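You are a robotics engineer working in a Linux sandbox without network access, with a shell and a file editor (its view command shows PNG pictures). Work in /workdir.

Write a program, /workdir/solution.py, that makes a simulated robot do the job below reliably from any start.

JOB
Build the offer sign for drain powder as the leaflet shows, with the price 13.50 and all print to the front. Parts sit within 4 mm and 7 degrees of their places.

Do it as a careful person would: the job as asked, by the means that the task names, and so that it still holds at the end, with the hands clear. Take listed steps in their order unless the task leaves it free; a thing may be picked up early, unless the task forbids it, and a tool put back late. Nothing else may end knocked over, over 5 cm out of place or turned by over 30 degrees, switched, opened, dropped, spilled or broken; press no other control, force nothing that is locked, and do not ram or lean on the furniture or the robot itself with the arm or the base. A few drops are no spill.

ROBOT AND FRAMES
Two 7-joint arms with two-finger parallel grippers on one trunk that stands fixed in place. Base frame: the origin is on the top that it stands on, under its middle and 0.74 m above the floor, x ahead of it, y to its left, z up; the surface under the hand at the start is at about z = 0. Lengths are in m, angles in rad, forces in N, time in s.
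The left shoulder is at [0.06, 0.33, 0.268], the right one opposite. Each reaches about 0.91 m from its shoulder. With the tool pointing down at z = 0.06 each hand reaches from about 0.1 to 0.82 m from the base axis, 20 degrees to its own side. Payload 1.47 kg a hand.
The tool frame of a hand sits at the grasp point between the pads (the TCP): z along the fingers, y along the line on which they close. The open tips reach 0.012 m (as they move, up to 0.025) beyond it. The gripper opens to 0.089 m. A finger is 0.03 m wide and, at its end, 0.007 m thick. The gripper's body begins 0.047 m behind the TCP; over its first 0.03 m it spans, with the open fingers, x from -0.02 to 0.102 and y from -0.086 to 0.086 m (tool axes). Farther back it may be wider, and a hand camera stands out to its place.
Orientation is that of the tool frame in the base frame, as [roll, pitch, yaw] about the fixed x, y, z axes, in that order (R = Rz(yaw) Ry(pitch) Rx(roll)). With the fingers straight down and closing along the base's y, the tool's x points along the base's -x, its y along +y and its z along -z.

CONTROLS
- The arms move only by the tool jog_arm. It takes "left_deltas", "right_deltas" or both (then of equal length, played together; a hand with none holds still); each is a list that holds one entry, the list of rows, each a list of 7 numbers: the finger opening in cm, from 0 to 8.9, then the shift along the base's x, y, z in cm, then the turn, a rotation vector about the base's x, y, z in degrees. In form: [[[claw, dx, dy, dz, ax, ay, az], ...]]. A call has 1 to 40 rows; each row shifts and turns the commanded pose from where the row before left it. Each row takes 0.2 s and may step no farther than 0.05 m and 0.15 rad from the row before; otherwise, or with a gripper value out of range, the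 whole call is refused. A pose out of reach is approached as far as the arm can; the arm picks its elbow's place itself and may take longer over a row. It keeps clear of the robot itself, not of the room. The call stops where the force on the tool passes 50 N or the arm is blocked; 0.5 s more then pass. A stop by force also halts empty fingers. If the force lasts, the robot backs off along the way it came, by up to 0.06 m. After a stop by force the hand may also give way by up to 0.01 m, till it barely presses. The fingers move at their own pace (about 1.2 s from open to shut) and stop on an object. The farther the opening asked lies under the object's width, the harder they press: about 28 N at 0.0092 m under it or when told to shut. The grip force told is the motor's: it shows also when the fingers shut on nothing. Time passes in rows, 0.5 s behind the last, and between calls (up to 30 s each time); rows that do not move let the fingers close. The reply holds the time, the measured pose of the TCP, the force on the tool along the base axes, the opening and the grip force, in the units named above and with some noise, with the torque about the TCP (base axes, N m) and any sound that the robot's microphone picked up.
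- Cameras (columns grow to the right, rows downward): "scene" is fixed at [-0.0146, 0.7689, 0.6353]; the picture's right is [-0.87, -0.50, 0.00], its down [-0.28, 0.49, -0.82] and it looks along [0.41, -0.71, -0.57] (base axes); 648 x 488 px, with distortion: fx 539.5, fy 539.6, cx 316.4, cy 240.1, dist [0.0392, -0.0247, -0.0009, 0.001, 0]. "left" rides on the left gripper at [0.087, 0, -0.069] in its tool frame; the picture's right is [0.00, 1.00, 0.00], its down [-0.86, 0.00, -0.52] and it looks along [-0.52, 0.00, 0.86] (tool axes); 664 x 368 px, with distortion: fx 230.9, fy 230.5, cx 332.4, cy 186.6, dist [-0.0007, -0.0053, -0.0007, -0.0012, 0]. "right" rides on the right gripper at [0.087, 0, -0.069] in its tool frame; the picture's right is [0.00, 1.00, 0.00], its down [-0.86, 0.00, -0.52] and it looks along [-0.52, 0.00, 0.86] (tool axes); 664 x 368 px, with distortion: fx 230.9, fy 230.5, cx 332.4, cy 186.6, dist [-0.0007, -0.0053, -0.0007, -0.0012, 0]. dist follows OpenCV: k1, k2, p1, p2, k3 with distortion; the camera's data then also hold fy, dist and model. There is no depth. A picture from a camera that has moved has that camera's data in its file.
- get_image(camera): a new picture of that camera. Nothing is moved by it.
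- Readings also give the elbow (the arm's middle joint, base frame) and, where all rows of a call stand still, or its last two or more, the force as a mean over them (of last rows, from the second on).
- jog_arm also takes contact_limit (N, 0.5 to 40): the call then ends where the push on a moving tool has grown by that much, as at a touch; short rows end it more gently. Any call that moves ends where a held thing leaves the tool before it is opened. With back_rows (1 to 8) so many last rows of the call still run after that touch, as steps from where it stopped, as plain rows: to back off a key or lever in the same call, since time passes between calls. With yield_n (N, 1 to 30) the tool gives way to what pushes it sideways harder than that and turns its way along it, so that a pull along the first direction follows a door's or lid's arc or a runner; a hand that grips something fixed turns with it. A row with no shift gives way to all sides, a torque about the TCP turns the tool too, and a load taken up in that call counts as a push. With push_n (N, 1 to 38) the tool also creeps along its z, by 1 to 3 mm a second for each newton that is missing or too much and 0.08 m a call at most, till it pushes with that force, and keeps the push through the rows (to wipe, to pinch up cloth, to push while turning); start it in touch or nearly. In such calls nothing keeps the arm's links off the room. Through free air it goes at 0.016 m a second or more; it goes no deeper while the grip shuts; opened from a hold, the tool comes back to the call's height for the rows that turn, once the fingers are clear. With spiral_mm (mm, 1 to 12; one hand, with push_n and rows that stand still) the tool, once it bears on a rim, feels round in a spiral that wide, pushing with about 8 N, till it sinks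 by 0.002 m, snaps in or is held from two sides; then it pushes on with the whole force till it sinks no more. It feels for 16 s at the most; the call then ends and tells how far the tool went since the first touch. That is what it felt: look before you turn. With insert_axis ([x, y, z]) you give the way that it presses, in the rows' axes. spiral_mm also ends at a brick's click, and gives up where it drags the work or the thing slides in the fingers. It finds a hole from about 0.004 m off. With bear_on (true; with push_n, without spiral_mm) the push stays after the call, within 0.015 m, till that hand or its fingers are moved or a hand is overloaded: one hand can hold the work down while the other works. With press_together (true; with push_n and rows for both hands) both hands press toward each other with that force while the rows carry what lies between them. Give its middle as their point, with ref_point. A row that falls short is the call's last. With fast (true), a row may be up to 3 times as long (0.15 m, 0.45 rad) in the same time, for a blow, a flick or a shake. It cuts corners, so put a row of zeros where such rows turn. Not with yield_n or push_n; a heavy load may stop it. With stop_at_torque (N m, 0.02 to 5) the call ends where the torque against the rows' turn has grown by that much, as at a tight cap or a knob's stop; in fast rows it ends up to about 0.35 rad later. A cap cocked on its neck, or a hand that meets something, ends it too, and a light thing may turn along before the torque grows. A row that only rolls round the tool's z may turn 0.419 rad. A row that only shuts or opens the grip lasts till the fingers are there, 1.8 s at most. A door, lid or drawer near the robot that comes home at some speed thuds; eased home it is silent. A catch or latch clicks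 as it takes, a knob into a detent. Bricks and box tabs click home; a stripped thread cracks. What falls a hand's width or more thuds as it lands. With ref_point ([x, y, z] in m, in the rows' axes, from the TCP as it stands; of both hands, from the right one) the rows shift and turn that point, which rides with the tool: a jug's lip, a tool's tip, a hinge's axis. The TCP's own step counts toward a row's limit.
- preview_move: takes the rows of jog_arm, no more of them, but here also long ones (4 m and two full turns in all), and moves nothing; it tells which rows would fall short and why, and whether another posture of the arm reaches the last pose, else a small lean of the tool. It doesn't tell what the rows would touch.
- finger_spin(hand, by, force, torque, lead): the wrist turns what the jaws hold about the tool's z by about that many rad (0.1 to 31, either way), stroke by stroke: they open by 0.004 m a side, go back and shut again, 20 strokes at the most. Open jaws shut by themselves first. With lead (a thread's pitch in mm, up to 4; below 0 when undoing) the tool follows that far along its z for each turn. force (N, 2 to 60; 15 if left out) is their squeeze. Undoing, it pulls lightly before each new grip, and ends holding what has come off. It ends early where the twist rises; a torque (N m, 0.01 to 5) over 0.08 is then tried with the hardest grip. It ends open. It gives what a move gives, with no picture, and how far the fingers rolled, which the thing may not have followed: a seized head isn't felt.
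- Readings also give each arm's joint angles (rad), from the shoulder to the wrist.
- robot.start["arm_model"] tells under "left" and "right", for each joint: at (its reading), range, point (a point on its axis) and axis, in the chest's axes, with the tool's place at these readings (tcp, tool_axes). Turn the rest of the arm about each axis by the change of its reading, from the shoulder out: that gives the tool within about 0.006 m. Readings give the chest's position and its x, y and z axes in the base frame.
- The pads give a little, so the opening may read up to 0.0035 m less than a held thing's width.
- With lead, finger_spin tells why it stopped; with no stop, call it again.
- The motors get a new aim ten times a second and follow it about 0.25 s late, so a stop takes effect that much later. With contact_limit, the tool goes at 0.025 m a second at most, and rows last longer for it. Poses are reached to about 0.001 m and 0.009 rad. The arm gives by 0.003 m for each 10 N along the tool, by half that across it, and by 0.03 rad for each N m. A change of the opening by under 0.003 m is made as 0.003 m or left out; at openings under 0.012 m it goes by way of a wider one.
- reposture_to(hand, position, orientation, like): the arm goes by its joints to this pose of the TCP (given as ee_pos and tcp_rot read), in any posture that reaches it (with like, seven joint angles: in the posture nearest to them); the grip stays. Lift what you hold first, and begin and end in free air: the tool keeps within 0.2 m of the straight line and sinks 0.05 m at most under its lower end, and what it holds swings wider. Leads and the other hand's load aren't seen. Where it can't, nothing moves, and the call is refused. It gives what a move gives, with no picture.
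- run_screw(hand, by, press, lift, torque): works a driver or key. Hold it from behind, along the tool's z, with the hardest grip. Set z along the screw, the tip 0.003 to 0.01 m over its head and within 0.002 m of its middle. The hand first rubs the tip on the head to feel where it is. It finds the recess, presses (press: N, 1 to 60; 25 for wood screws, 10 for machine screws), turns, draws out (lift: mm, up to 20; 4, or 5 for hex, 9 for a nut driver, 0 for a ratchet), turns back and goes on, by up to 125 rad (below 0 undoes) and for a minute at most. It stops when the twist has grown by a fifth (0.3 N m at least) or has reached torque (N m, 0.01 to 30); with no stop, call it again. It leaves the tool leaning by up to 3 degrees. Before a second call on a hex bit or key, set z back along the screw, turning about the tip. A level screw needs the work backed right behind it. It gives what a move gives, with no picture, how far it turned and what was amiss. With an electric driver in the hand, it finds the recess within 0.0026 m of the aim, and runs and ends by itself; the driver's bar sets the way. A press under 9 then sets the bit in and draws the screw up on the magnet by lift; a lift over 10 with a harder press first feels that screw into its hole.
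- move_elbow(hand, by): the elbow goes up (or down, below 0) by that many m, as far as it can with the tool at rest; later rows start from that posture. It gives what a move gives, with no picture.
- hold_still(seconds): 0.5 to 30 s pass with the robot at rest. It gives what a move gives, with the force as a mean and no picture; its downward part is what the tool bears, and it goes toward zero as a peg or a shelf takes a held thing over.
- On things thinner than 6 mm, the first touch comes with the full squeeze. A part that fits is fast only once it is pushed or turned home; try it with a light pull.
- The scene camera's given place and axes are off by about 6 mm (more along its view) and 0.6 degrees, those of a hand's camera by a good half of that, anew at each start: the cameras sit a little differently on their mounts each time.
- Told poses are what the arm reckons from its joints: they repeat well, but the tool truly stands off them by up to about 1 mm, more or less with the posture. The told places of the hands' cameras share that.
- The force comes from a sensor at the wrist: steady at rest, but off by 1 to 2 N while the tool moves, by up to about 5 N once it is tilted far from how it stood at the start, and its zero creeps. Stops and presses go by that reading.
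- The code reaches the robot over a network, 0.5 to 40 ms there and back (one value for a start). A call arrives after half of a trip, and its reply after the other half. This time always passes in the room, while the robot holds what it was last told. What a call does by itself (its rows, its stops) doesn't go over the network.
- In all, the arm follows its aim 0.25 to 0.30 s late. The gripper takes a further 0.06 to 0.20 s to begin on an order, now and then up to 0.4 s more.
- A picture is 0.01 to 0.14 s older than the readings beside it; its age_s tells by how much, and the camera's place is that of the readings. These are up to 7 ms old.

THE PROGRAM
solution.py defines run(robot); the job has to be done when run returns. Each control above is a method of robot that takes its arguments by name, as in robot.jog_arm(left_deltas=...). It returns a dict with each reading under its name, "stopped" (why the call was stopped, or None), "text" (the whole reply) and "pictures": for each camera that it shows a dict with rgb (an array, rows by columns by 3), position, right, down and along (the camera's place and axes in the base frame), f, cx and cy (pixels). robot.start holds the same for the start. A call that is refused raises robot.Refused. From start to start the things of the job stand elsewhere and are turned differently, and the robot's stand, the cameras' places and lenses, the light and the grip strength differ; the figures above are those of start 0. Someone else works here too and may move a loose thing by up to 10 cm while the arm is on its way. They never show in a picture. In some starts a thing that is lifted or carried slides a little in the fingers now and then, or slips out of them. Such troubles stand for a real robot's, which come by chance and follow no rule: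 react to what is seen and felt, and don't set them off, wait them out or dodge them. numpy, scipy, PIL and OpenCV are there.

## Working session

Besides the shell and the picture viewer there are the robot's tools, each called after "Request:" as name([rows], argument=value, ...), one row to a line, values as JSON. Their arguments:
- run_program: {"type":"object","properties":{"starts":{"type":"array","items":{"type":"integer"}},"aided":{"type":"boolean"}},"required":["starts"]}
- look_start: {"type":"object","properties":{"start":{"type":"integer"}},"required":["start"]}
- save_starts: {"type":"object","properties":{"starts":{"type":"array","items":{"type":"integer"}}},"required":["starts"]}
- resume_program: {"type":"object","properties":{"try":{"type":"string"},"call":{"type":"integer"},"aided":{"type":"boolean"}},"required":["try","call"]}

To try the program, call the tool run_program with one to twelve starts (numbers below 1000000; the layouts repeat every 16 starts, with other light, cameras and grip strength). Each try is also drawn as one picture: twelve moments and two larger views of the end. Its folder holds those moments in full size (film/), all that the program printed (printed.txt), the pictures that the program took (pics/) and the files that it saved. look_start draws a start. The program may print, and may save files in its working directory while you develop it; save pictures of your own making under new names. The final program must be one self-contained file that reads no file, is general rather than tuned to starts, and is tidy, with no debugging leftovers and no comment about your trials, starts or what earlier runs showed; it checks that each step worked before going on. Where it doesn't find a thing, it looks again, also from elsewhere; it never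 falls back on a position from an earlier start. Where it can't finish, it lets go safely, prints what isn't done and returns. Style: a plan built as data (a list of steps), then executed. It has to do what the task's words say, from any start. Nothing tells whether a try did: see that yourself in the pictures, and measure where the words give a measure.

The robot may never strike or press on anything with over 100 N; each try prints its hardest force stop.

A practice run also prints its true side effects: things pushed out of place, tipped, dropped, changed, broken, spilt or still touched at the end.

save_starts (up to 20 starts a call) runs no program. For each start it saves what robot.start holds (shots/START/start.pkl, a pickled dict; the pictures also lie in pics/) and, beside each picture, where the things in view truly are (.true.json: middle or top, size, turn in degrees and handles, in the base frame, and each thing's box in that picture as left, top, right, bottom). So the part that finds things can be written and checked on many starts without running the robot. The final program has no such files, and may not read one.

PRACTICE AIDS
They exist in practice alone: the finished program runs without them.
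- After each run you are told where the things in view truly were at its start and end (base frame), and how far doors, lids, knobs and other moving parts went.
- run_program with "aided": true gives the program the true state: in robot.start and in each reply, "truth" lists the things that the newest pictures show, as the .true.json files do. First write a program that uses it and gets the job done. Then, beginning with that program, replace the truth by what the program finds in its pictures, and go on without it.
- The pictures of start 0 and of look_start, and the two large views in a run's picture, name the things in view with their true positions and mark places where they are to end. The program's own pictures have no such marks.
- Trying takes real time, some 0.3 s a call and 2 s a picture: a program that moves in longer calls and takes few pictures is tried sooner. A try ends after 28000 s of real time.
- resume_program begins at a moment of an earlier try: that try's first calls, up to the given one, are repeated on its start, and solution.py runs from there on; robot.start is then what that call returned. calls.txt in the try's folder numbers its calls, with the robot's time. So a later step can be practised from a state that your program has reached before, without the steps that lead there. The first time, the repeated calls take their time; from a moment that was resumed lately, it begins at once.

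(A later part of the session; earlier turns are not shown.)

View /workdir/m0.png

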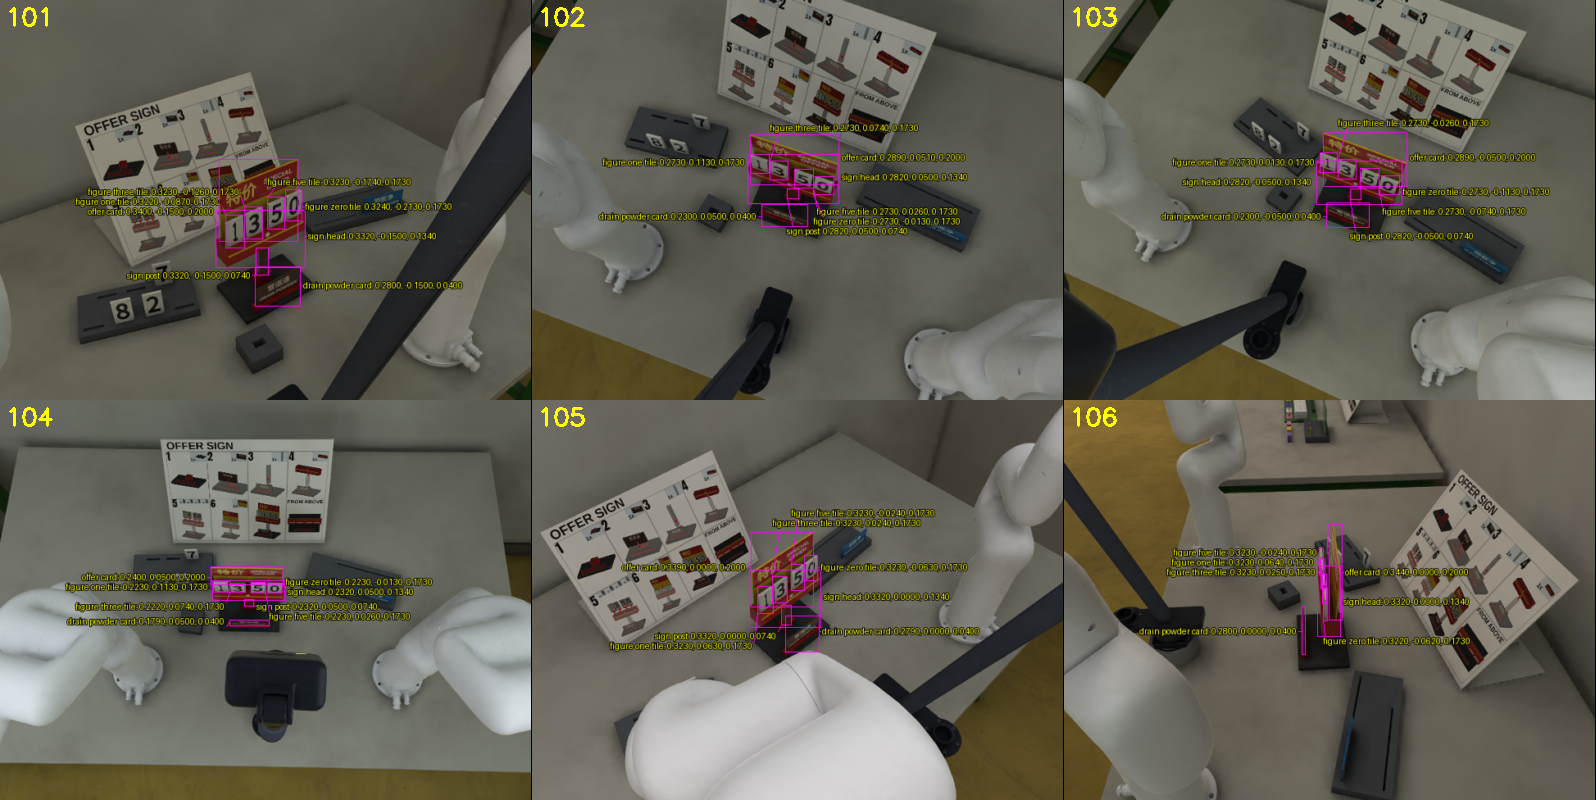

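View /workdir/m1.png

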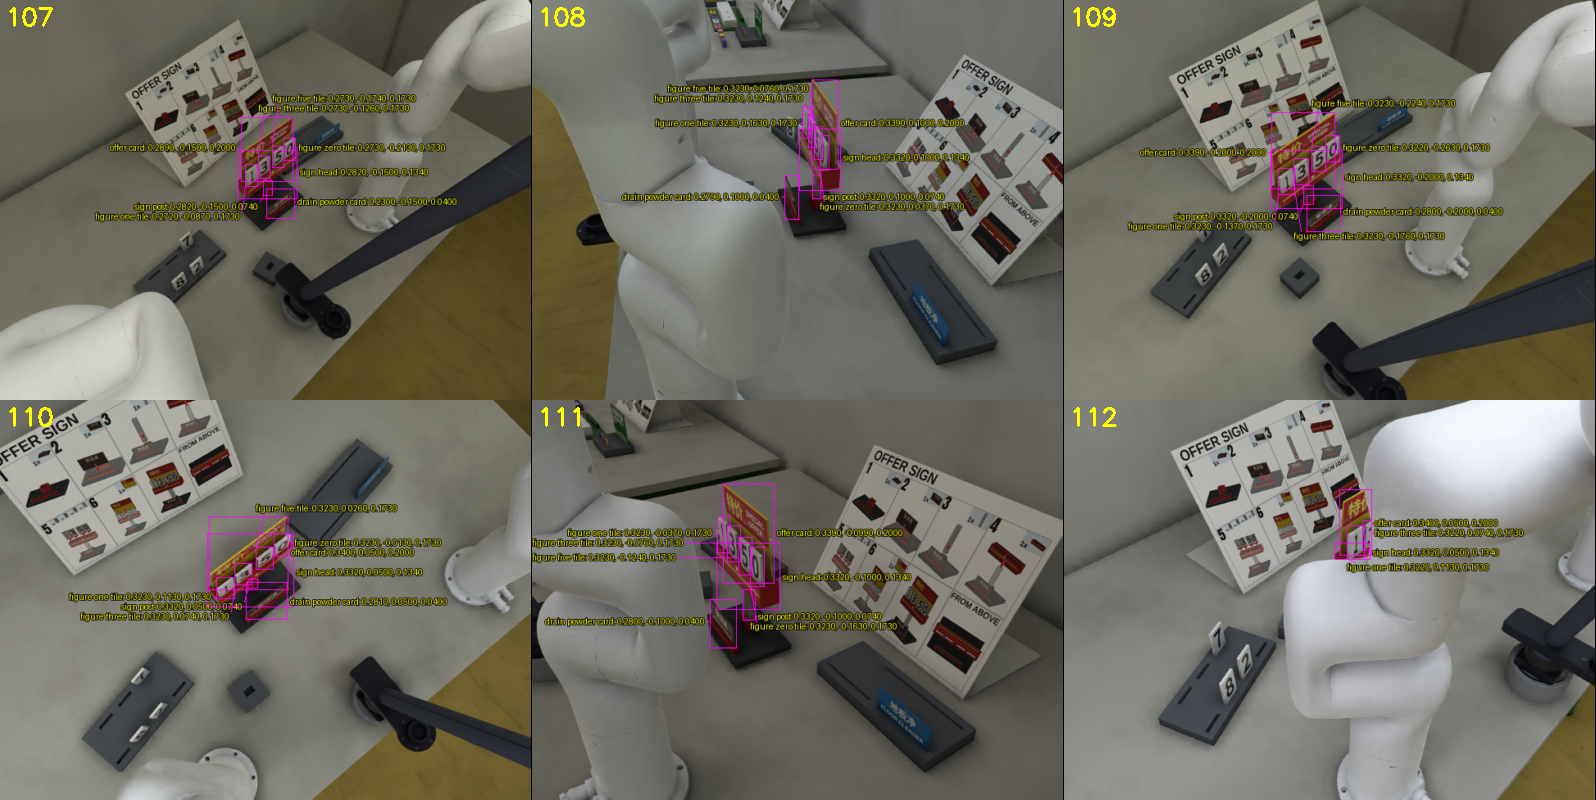

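```bash
cd /workdir; head -5 runs/048_start104/calls.txt; sed -n 470,560p runs/048_start104/calls.txt | tr '\n' ';'; ls runs/048_start104/pics | grep png | tr '\n' ' '; for s in 101 106 107; do echo; echo == $s; cat runs/048_start$s/printed.txt; done
```

```text
1 1.2 s jog_arm
2 2.4 s jog_arm
3 3.5 s jog_arm
4 6.1 s reposture_to
5 8.0 s reposture_to
470 837.7 s reposture_to;471 839.3 s reposture_to;472 840.8 s reposture_to;473 842.5 s reposture_to;474 844.8 s reposture_to;475 846.4 s reposture_to;476 847.2 s jog_arm;477 847.2 s get_image;478 848.1 s jog_arm;479 850.7 s reposture_to;480 851.5 s reposture_to;481 852.2 s jog_arm;482 852.2 s get_image;483 853.1 s jog_arm;484 858.3 s reposture_to;485 859.1 s reposture_to;486 859.8 s jog_arm;487 859.8 s get_image;488 860.7 s jog_arm;489 862.9 s reposture_to;490 863.6 s reposture_to;491 864.4 s jog_arm;492 864.4 s get_image;493 867.6 s jog_arm;494 868.4 s jog_arm;495 869.6 s jog_arm;496 871.8 s reposture_to;497 872.9 s reposture_to;498 873.6 s jog_arm;499 877.8 s jog_arm;500 877.8 s preview_move;501 881.4 s jog_arm;502 883.7 s jog_arm;503 885.1 s jog_arm;504 885.9 s jog_arm;505 889.5 s jog_arm;506 892.3 s jog_arm;507 893.7 s jog_arm;508 897.3 s reposture_to;509 898.8 s reposture_to;510 899.6 s jog_arm;511 904.9 s jog_arm;512 911.7 s jog_arm;513 912.6 s jog_arm;514 914.0 s jog_arm;515 915.8 s jog_arm;516 917.3 s jog_arm;517 919.3 s reposture_to;518 920.5 s reposture_to;519 921.3 s jog_arm;520 921.3 s get_image;521 922.5 s jog_arm;522 924.0 s jog_arm;523 929.3 s reposture_to;524 930.5 s reposture_to;525 931.3 s jog_arm;526 931.3 s get_image;527 932.6 s jog_arm;528 935.1 s reposture_to;529 935.9 s reposture_to;530 936.7 s jog_arm;531 936.7 s get_image;532 937.9 s jog_arm;533 939.3 s jog_arm;534 942.0 s reposture_to;535 943.3 s reposture_to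;536 945.0 s jog_arm;537 946.4 s jog_arm;538 948.2 s reposture_to;539 949.5 s reposture_to;540 950.3 s jog_arm;541 950.3 s preview_move;542 950.3 s get_image;543 951.5 s jog_arm;544 956.6 s jog_arm;545 956.6 s get_image;546 957.7 s jog_arm;547 960.1 s jog_arm;548 961.3 s jog_arm;549 961.3 s get_image;550 963.5 s jog_arm;551 963.5 s get_image;552 965.2 s jog_arm;553 966.2 s jog_arm;554 967.6 s jog_arm;555 969.5 s reposture_to;556 970.8 s reposture_to;557 971.6 s jog_arm;558 971.6 s get_image;559 973.1 s jog_arm;560 974.7 s jog_arm;000_left.png 000_right.png 000_scene.png 014_right.png 017_right.png 022_right.png 029_right.png 036_right.png 054_left.png 058_left.png 063_left.png 070_left.png 077_left.png 084_left.png 092_left.png 095_left.png 100_left.png 102_left.png 109_left.png 113_left.png 121_left.png 129_left.png 149_right.png 152_right.png 157_right.png 159_right.png 179_left.png 184_left.png 190_left.png 196_left.png 201_left.png 207_left.png 211_left.png 214_left.png 218_left.png 221_left.png 236_right.png 241_right.png 246_right.png 253_right.png 267_left.png 270_left.png 273_left.png 276_left.png 280_left.png 283_left.png 286_left.png 289_left.png 337_left.png 340_left.png 343_left.png 348_left.png 354_left.png 357_left.png 372_right.png 375_right.png 393_left.png 397_left.png 416_left.png 419_left.png 423_left.png 425_left.png 431_left.png 434_left.png 437_left.png 451_right.png 454_right.png 457_right.png 460_right.png 467_right.png 472_right.png 477_right.png 524_right.png 529_right.png 534_right.png 539_right.png 569_right.png 575_right.png 580_right.png 591_right.png 594_right.png 598_right.png 600_right.png 608_right.png 617_right.png 624_right.png 627_right.png 631_right.png 633_right.png 639_right.png 643_right.png 650_right.png 666_left.png 669_left.png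 673_left.png 675_left.png 683_left.png 686_left.png 693_left.png 701_left.png 704_left.png 708_left.png 710_left.png 717_left.png 721_left.png 728_left.png 745_right.png 748_right.png 752_right.png 754_right.png 761_right.png 764_right.png 771_right.png 779_right.png 782_right.png 786_right.png 788_right.png 794_right.png 797_right.png 805_right.png 821_left.png 826_left.png 
== 101
Done: find the parts.
Done: fit the drain powder card.
Done: fit the post.
While fitting the head: the head slid in the fingers as it was lifted.
While fitting the head: the head slid in the fingers as it was lifted.
While fitting the head: the head was not where it had been.
Done: fit the head.
Done: fit the figure 1.
Done: fit the figure 3.
Done: fit the figure 5.
While fitting the figure 0: the figure 0 did not go in.
While fitting the figure 0: the base was not where it had been.
While fitting the figure 0: the base was not where it had been.
Done: fit the figure 0.
Done: fit the offer card.
Done: check the sign.

== 106
Done: find the parts.
Done: fit the drain powder card.
While fitting the post: the post slid in the fingers as it was lifted.
Done: fit the post.
Done: fit the head.
Done: fit the figure 1.
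Done: fit the figure 3.
Done: fit the figure 5.
While fitting the figure 0: the figure 0 did not go in.
While fitting the figure 0: the base was not where it had been.
While fitting the figure 0: the base was not where it had been.
While fitting the figure 0: the base was not where it had been.
Done: fit the figure 0.
Done: fit the offer card.
Done: check the sign.

== 107
Done: find the parts.
Done: fit the drain powder card.
Done: fit the post.
While fitting the head: the left arm finds no way: it found no way there; nothing moved.
Done: fit the head.
Done: fit the figure 1.
Done: fit the figure 3.
Done: fit the figure 5.
While fitting the figure 0: the figure 0 did not go in.
Done: fit the figure 0.
Done: fit the offer card.
Done: check the sign.
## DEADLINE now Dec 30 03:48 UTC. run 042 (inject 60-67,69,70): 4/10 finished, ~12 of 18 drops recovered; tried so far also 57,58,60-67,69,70
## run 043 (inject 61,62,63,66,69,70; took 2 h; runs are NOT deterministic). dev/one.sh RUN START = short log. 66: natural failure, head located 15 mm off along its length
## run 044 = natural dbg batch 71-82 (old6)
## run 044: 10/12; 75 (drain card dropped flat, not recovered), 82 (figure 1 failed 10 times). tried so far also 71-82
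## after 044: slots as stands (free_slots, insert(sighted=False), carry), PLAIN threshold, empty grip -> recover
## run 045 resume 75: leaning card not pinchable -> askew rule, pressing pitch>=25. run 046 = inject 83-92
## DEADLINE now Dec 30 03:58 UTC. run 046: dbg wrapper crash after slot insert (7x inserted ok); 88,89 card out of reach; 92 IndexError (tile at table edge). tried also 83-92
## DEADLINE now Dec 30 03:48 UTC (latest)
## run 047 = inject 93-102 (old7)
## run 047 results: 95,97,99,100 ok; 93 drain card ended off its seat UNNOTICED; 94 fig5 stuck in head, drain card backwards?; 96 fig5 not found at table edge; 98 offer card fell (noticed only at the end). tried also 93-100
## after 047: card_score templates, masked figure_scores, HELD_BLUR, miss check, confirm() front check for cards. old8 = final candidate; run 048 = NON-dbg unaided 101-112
```

```bash
cd /workdir; wc -l dev/p*.py; cat dev/p4_job.py | sed -n 1,420p
```

```text
   247 dev/p1_model.py
   291 dev/p2_arm.py
   411 dev/p3_vision.py
   124 dev/p3b_fallen.py
   285 dev/p3c_scene.py
   758 dev/p4_job.py
   497 dev/probe2.py
  2613 total


# ---------------------------------------------------------------- the job

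class Fitting(NamedTuple):
    """Where a part goes: its foot in the host's frame, how deep the two overlap, how much of it the fingers cover."""
    part: str
    host: str
    seat: tuple
    depth: float
    grip: float


ATTEMPTS = 10
OVERVIEWS = [(0.32, 0.27, -180), (0.25, 0.1, 0)]
FURTHER_VIEWS = [(0.42, 0.1, -180), (0.3, 0.45, 0), (0.3, 0.2, -90), (0.3, 0.2, 90), (0.25, 0.55, -180)]
BASE_VIEWS = [(0.24, -270), (0.19, -180), (0.17, -90)]
ON_THE_RIM = (0, 4)
RIM_TRIES = np.array([(0, 0), ON_THE_RIM, (0, 0), (0, 0.9), (0, -0.9), (1, 0), (-1, 0), (0, 1.8), (0, -1.8),
                      (1, 1), (-1, -1), (1, -1), (-1, 1), (2.2, 0), (-2.2, 0), (0, 2.8), (0, -2.8),
                      (3.4, 0), (-3.4, 0)]) / 1000
DRAWS = np.array([(reach * np.cos(way), reach * np.sin(way), 0)
                  for reach in (0.03, 0.06, 0.09, 0.12, 0.16) for way in np.radians(np.arange(0, 360, 20))])
WIDEST_GRIP, SQUEEZE, RUN_UP = 0.07, 0.012, 0.08
TABLE_MIDDLE = (0.33, 0, 0)
TABLE_SPOTS = np.array([(x, y, 0) for x in (0.2, 0.48) for y in (-0.45, -0.15, 0.15, 0.45)])


def span_of(part, hold):
    return np.abs(hold[:3, 1]) @ part.size


def opening_for(span):
    return span + (0.024 if span < 0.02 else 0.01)


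def holds_for(size, grip, pitches, shifts):
    """Ways to take a box by its front and back, as the tool's pose in its frame, with a cost; cheapest first."""
    width, _, height = size
    holds = []
    for pitch, shift, flip in itertools.product(np.radians(pitches), shifts, (0, np.pi)):
        if abs(shift) <= max(width / 2 - 0.012, 0):
            depth = min(grip - 0.019 * np.cos(pitch) - 0.016 * np.sin(pitch), 0.04 - 0.04 * pitch)
            pads = frame((shift, 0, height - depth), (0, 0, flip)) @ DOWN @ frame(turn=(0, pitch, 0))
            holds.append((3 * pitch + 25 * abs(shift) + (25 * shift) ** 2, pads @ frame((0, 0, -PAD_MIDDLE))))
    return sorted(holds, key=lambda each: each[0])


def carrying_holds(part, grip):
    """A thick part is too heavy to be carried by anything but its middle."""
    return holds_for(part.size, grip, (0, 15, 30, 40), (0,) if part.thick else (0, 0.012, -0.012, 0.03, -0.03))


def alike(hold, other):
    off = twist(inverse(hold) @ other)
    return np.linalg.norm(off[:3]) < 0.025 and np.linalg.norm(off[3:]) < 0.1


def rests(part):
    """The poses in which a part lies squarely on the table over the origin, with its size along the room's axes."""
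    for turn in Rotation.create_group("O"):
        size = np.abs(turn.as_matrix()) @ part.size
        if turn.as_matrix()[1].sum() > 0:
            yield frame((0, 0, size[2] / 2), turn.as_rotvec()) @ frame(-part.middle), size


def best_rest(part, hold):
    """The rest in which a hold can leave a part nearest to upright: the quarter turns still to go, and its pose."""
    best = np.inf, None
    for rest, _ in rests(part):
        turns = round(1 - rest[2, 2] + abs(rest[2, 1]) * (part.size[0] > WIDEST_GRIP))
        if turns < best[0] and (rest @ hold)[2, 2] < -0.49:
            lows = [edge_points([block], 1)[:, 2].min() for block in hand_blocks(rest @ hold, 0)]
            if min(lows) > -0.001 and min(lows[:2]) > 0.012:
                best = turns, rest
    return best


def turning_holds(part):
    """Ways to take a part from any side. They cost by the turns that they leave to go, their span and their lever."""
    holds = []
    for rest, size in rests(part):
        shifts = (0, 0.012, -0.012, 0.02, -0.02, 0.04, -0.04)
        for cost, hold in holds_for(size, min(size[2] - 0.0005, 0.036), (0, 25, 45, 60), shifts):
            hold = inverse(rest) @ hold
            lever = np.linalg.norm(apply(hold, (0, 0, PAD_MIDDLE)) - part.middle) * part.size.prod()
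            if size[1] < WIDEST_GRIP:
                holds.append((cost + 10 * best_rest(part, hold)[0] + 40 * size[1] + 6e5 * lever, hold))
    return sorted(holds, key=lambda each: each[0])


def tip_at(spot, yaw, pitch):
    """The tool's pose in which the lowest corner of the shut fingers is at a spot."""
    return hand_down(*spot, yaw) @ frame(turn=(0, pitch, 0)) @ frame((0.016 * np.sign(pitch), 0, -finger_reach(0)))


def pressing_holds(part):
    """Poses of the tool in a lying part's frame, in which the shut fingers bear on its upper side."""
    holds, along = [], np.eye(3)[part.size.argmax()] * part.size
    rise = (part.size / 2 / (np.abs(part.pose[2, :3]) + 1e-6)).min()
    for pitch, share, yaw in itertools.product(np.radians([25, 45, 60]), (0, 0.3, -0.3), range(0, 360, 30)):
        pose = tip_at(apply(part.pose, part.middle + share * along) + (0, 0, rise), np.radians(yaw), pitch)
        holds.append((pitch + 4 * abs(share), inverse(part.pose) @ pose))
    return sorted(holds, key=lambda each: each[0])


def pushing_holds(part, draw, things):
    """The same for shut fingers that stand just behind a part, at its foot or its top, and have a free way."""
    holds, points = [], edge_points(part.blocks(), 0.004)
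    backs = np.arange(0.12, 0, -0.003)[:, None] * draw / np.linalg.norm(draw)
    heights = [(0, points[:, 2].min() + 0.003), (0.5, points[:, 2].max() - 0.003)]
    for pitch, (cost, z), yaw in itertools.product(np.radians([0, 30]), heights, np.radians([90, 270, 0, 180])):
        pose = tip_at((*points.mean(axis=0)[:2], z), np.arctan2(draw[1], draw[0]) + yaw, pitch)
        gaps = distances((points + backs[:, None]).reshape(-1, 3), hand_blocks(pose, 0)).reshape(len(backs), -1).min(1)
        pose = frame(-backs[(gaps < 0.005).argmax() - 1]) @ pose
        if gaps.min() < 0 and slides_freely(hand_blocks(pose, 0), draw, things):
            holds.append((cost + pitch, inverse(part.pose) @ pose))
    return sorted(holds, key=lambda each: each[0])


def slides_freely(blocks, draw, things):
    """Whether blocks stay clear of things on a straight way, or as clear as they are."""
    shifts = np.linspace(0, draw, int(np.linalg.norm(draw) / 0.008) + 2)[:, None]
    gaps = np.minimum(*(distances((edge_points(moving, 0.02) + way).reshape(-1, 3), still).reshape(len(way), -1).min(1)
                        for moving, way, still in [(blocks, shifts, things), (things, -shifts, blocks)]))
    return gaps[1:].min() > np.clip(gaps[0] - 0.001, -0.001, 0.01)


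class Pickup(NamedTuple):
    """Where the part in hand came from, and the tool's pose in its frame as it was gripped."""
    parent: Body
    place: np.ndarray
    hold: np.ndarray

    @property
    def pose(self):
        return self.place if self.parent is None else self.parent.pose @ self.place


class Slot(NamedTuple):
    """Where a part stands in a host: its pose in the host's frame, and how deep the two overlap."""
    host: Body
    place: np.ndarray
    depth: float

    @property
    def pose(self):
        return self.host.pose @ self.place

    def has(self, part):
        return part.parent is self.host and np.allclose(part.place, self.place, atol=1e-4)


class Job:
    def __init__(self, robot):
        self.rig, self.scene = Rig(robot), Scene()
        self.arms, self.kit = list(self.rig.arms.values()), self.scene.kit
        self.homes = {part: Slot(part.parent, part.place, part.parent.size[2] - part.place[2, 3])
                      for part in self.kit.values() if part.parent}
        self.pickup = None

    def seat(self, fitting):
        return Slot(self.kit[fitting.host], frame(fitting.seat), fitting.depth)

    # ------------------------------------------------------------ getting about

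    def held_by(self, arm):
        return next((body for body in self.kit.values() if body.parent is arm), None)

    def surroundings(self, part):
        return self.scene.blocks(part) + [self.scene.leaflet] * (self.scene.leaflet is not None)

    def tallest(self, but=None):
        return max([0.13] + [edge_points([block], 1)[:, 2].max() for block in self.scene.blocks(but)])

    def clear_height(self, pose, part=None, hold=None):
        """The height of the TCP at which a hand, and the part it holds so, pass just over all of the kit."""
        hand = hand_blocks(pose, 0) + (part.blocks(pose @ inverse(hold)) if part else [])
        return self.tallest(part) + (0.035 if part else 0.02) + pose[2, 3] - edge_points(hand, 1)[:, 2].min()

    def may_graze_leaflet(self, arm, route):
        if self.scene.leaflet is None:
            return True
        part = self.held_by(arm)
        hand = edge_points(hand_blocks(np.eye(4), arm.claw) + (part.blocks(part.place) if part else []), 0.03)
        return distances(np.vstack([apply(pose, hand) for pose in arm.sweep(route)]), [self.scene.leaflet]).min() < 0.06

    def cross(self, arm, goal):
        """Takes a hand with its load over all things to a pose."""
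        part = self.held_by(arm)
        load = (part, inverse(part.place)) if part else ()
        height = max(self.clear_height(pose, *load) for pose in (arm.pose, goal)) + (0.055 if part else 0.07)
        arm.rise(height)
        route = arm.route(goal, height)
        if self.may_graze_leaflet(arm, route):
            height += max(LEAFLET_TOP - self.tallest(part) - 0.02, 0)
            arm.rise(height)
            route = arm.route(goal, height)
        for pose, posture in route:
            arm.swing(pose, posture)
        arm.set_claw(arm.claw)

    def park(self, arm):
        if not arm.is_at(arm.parking, 0.01, 0.1):
            self.cross(arm, arm.parking)

    def travel(self, arm, goal):
        self.park(arm.other)
        self.cross(arm, goal)

    # ------------------------------------------------------------ looking

    def look(self, arm):
        return Shot(self.rig.call("get_image", camera=arm.side)["pictures"][arm.side], arm)

    def looks(self, views):
        """A picture from each pair of arm and pose that can be reached."""
        for arm, pose in views:
            if np.isfinite(arm.postures_for([pose])[1]):
                try:
                    self.travel(arm, pose)
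                except NoWay:
                    continue
                yield self.look(arm)

    def overviews(self, arms, spots):
        return [(arm, hand_down(x, arm.sign * y, 0.4, np.radians(yaw))) for arm in arms for x, y, yaw in spots]

    def nearer_first(self, spot):
        return sorted(self.arms, key=lambda arm: -arm.sign * spot[1])

    def views_round(self, spot, height):
        """Views from a height of a spot on the table, from four sides."""
        return [(arm, hand_down(*spot[:2], height, yaw) @ frame((0.4 * height - 0.08, 0, 0)))
                for arm in self.nearer_first(spot) for yaw in np.radians([-180, 0, -90, 90])]

    def front_views(self, place, height):
        """Views of the front of what stands at a place, at a height."""
        views = []
        for arm, slope, side in itertools.product(self.nearer_first(place[:3, 3]), (42, 30), (0, 25, -25)):
            pose = (place @ frame((0, 0, height), (0, 0, np.radians(90 + side))) @ DOWN
                    @ frame(turn=(0, np.radians(25 - slope), 0)) @ frame((0.033, 0, -0.22)))
            views.append((arm, raised(pose, max(self.clear_height(pose) - pose[2, 3], 0))))
        return views

    def find(self, body, shots, views):
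        """Locates a body in the pictures at hand or, failing that, in new ones from the views."""
        more = self.looks(views)
        while len(shots) < 2 or not self.scene.search(shots, body):
            shot = next(more, None)
            if shot is None:
                raise Trouble(f"the {body.name} is not to be found")
            shots = [*shots[-2:], shot]

    def find_again(self, arm, root):
        """Looks round for a thing that is not where it was."""
        if not root.thick:
            return self.recover(root)
        self.find(root, [], self.views_round(root.pose[:3, 3], 0.4)
                  + self.overviews([arm, arm.other], OVERVIEWS + FURTHER_VIEWS))

    def examine(self, body, test, height=0.03, views=8):
        """Looks at a body's front, from so many places at the most, till a picture passes a test."""
        for _ in range(3):
            for shot in itertools.islice(self.looks(self.front_views(body.pose, height)), views):
                if not self.scene.follow(shot, body.root):
                    self.find_again(shot.arm, body.root)
                    break
                if test(shot):
                    return True
            else:
                break
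        return False

    def calibrate(self, arm):
        """Measures how a camera sits on its hand, from views of the base. Returns the pictures."""
        base = self.kit["base"]
        for _ in range(3):
            arm.mount, arm.calibrated = np.eye(4), False
            shots = list(self.looks(self.overviews([arm], OVERVIEWS)))
            self.find(base, shots, self.overviews([arm], FURTHER_VIEWS))
            x, y = base.pose[:2, 3]
            close = list(self.looks([(arm, hand_down(x, y, z, np.radians(yaw))) for z, yaw in BASE_VIEWS]))
            self.scene.calibrate(shots + close)
            if close and all(least_match(shot, [base], self.scene.bodies) > 0.5 for shot in close):
                return shots + close
        raise Trouble(f"the {arm.side} camera's views of the base do not agree")

    def survey(self):
        """Finds all things and reads their print."""
        for arm in self.arms:
            arm.rise(0.33)
        shots = [shot for arm in self.arms for shot in self.calibrate(arm)]
        for name in ("head", "card holder", "figure holder", "post holder"):
            self.find(self.kit[name], shots, self.overviews(self.arms[::-1], FURTHER_VIEWS))
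        self.scene.calibrate(shots, NARROW)
        ahead = [shot for shot in shots if shot.camera[0, 2] > 0.4 and shot.camera[2, 3] > 0.4]
        self.scene.leaflet = seek_leaflet(ahead, self.scene.bodies)
        if not (any(map(self.scene.read_cards, shots)) or self.examine(self.kit["card holder"], self.scene.read_cards)):
            raise Trouble("the product cards cannot be told apart")
        if not self.examine(self.kit["figure holder"], self.scene.read_figures):
            raise Trouble("the figures cannot be read")

    # ------------------------------------------------------------ taking

    def choose_hold(self, part, holds, places, refused=(), run_up=0, shut=False, limit=np.inf):
        """The cost, the arm and the hold that serve best at all these poses of a part.
        With a run-up, the hand comes down so far behind each and goes on along its fingers."""
        things, choice = self.surroundings(part), (limit, None, None)
        for cost, hold in holds:
            if cost >= choice[0]:
                break
            ends = [place @ hold for place in places]
            # Across a slope, the lower finger would meet the ground before a thin edge.
            askew = not shut and span_of(part, hold) > 0.02 and abs(ends[0][2, 1]) > 40 * part.size[1]
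            if ends[0][2, 2] > -0.45 or askew:
                continue
            ways = []
            for end in ends:
                start = end @ frame((0, 0, -run_up))
                heights = np.linspace(start[2, 3], self.clear_height(end, part, hold) + 0.055, 4)
                ways.append([end] * (run_up > 0) + [at_height(start, z) for z in heights])
            opening = 0 if shut else opening_for(span_of(part, hold))
            gap = min(gap_between(hand_blocks(raised(pose, 0.006), opening), [*things, TABLE])
                      for pose in (sum(ways, []) if run_up else ends))
            if run_up:
                closed = hand_blocks(ends[0], 0) if shut else hand_blocks(raised(ends[0], 0.006), span_of(part, hold))
                gap = min(gap, gap_between(closed, things) + 0.002 * (not shut))
            for arm in self.arms:
                if gap < 0.002 or any(arm is other and alike(hold, same) for other, same in refused):
                    continue
                total = cost + 100 * max(0.012 - gap, 0)
                for way in ways:
                    if total < choice[0]:
                        total += arm.postures_for(way, things)[1]
                if total < choice[0]:
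                    choice = total, arm, hold
        return choice

    def choices(self, part, holds, places, refused, run_up=0, shut=False):
        """Pairs of arm and hold from the best on. Each joins the refused, so that its like is not given again."""
        while (choice := self.choose_hold(part, holds, places, refused, run_up, shut)[1:])[0]:
            refused.append(choice)
            yield choice

    def approach(self, arm, part, hold):
        """Brings the open fingers round a part, looking on the way whether it is still there."""
        grasp, root = part.pose @ hold, part.root
        arm.set_claw(opening_for(span_of(part, hold)))
        self.travel(arm, at_height(grasp, self.clear_height(grasp)))
        if not arm.can_move(grasp):
            raise NoWay(f"the {arm.side} hand does not get down to the {part.name}")
        for lift in (0.04, 0):
            if not self.scene.follow(self.look(arm), root):
                self.find_again(arm, root)
                raise Trouble(f"the {root.name} was not where it had been")
            if not alike(part.pose @ hold, grasp):
                raise Trouble(f"the {root.name} stands otherwise than it seemed")
            goal = raised(part.pose @ hold, lift)
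            arm.move(at_height(goal, arm.aim[2, 3]))
            arm.move(goal, contact_limit=6)

    def grip(self, part, holds, seats=()):
        """Closes on a part in a hold that also serves at its seats. Returns the arm, or None if there is no hold."""
        for arm, hold in self.choices(part, holds, [part.pose, *seats], []):
            try:
                self.approach(arm, part, hold)
            except NoWay:
                continue
            if self.close_on(arm, part, hold):
                return arm
            expected = part.pose
            self.find_again(arm, part.root)
            if part.parent and alike(part.pose, expected):
                part.put(None)
                self.recover(part, expected[:3, 3])
            raise Trouble(f"the fingers did not close on the {part.name}")
        return None

    def close_on(self, arm, part, hold):
        """Shuts the fingers, and opens them again unless they have the part. Returns whether they have."""
        arm.span = span_of(part, hold)
        arm.set_claw(arm.span - SQUEEZE if arm.span > 0.03 else 0)
        if not arm.loaded:
            arm.set_claw(min(max(opening_for(arm.span), arm.width + 0.01), OPEN))
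            return False
        self.pickup = Pickup(part.parent, part.place, hold)
        off = twist(inverse(arm.pose) @ part.pose @ hold) * (1, 0, 1, 0, 1, 0)
        part.put(arm.pose @ frame(off[:3], off[3:]) @ inverse(hold), arm)
        return True

    def way_out(self, arm, part, holds, seat):
        """The short, free, straight way along the table to where one of the holds serves best."""
        things = self.fixtures(part)
        blocks = part.blocks() + hand_blocks(raised(arm.aim, 0.006), opening_for(arm.span))
        best, way = np.inf, None
        for draw in DRAWS:
            cost = 20 * np.linalg.norm(draw)
            shifts = [frame(draw * share) for share in (0.25, 0.5, 0.75, 1)]
            if (cost < best and (shifts[-1] @ part.pose)[0, 3] > 0.03 and slides_freely(blocks, draw, things)
                    and np.isfinite(arm.postures_for([shift @ arm.aim for shift in shifts])[1])):
                cost += self.choose_hold(part, holds, [shifts[-1] @ part.pose, seat])[0]
                if cost < best and arm.can_move(shifts[-1] @ arm.aim):
                    best, way = cost, shifts[-1]
        return way

    def draw_out(self, part, fitting, seat):
        """Takes a part that stands in a corner by one end, and slides it to where it can be picked up."""
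        arm = self.grip(part, holds_for(part.size, fitting.grip, (0, 20, 40, 55), np.arange(-0.072, 0.073, 0.012)))
        if arm is None:
            raise Trouble(f"no hand reaches the {part.name}")
        way = self.way_out(arm, part, carrying_holds(part, fitting.grip), seat)
        if way is not None:
            arm.feel(raised(way @ arm.aim, 0.001), 8)
        self.let_go(arm, part, None, levelled(part.pose))

    def take(self, part, fitting, fussy):
        """Picks a part up and lifts it clear; if fussy, only while it stays deep in the fingers."""
        holds, seat = carrying_holds(part, fitting.grip), self.seat(fitting).pose
        arm = self.grip(part, holds, [seat])
```

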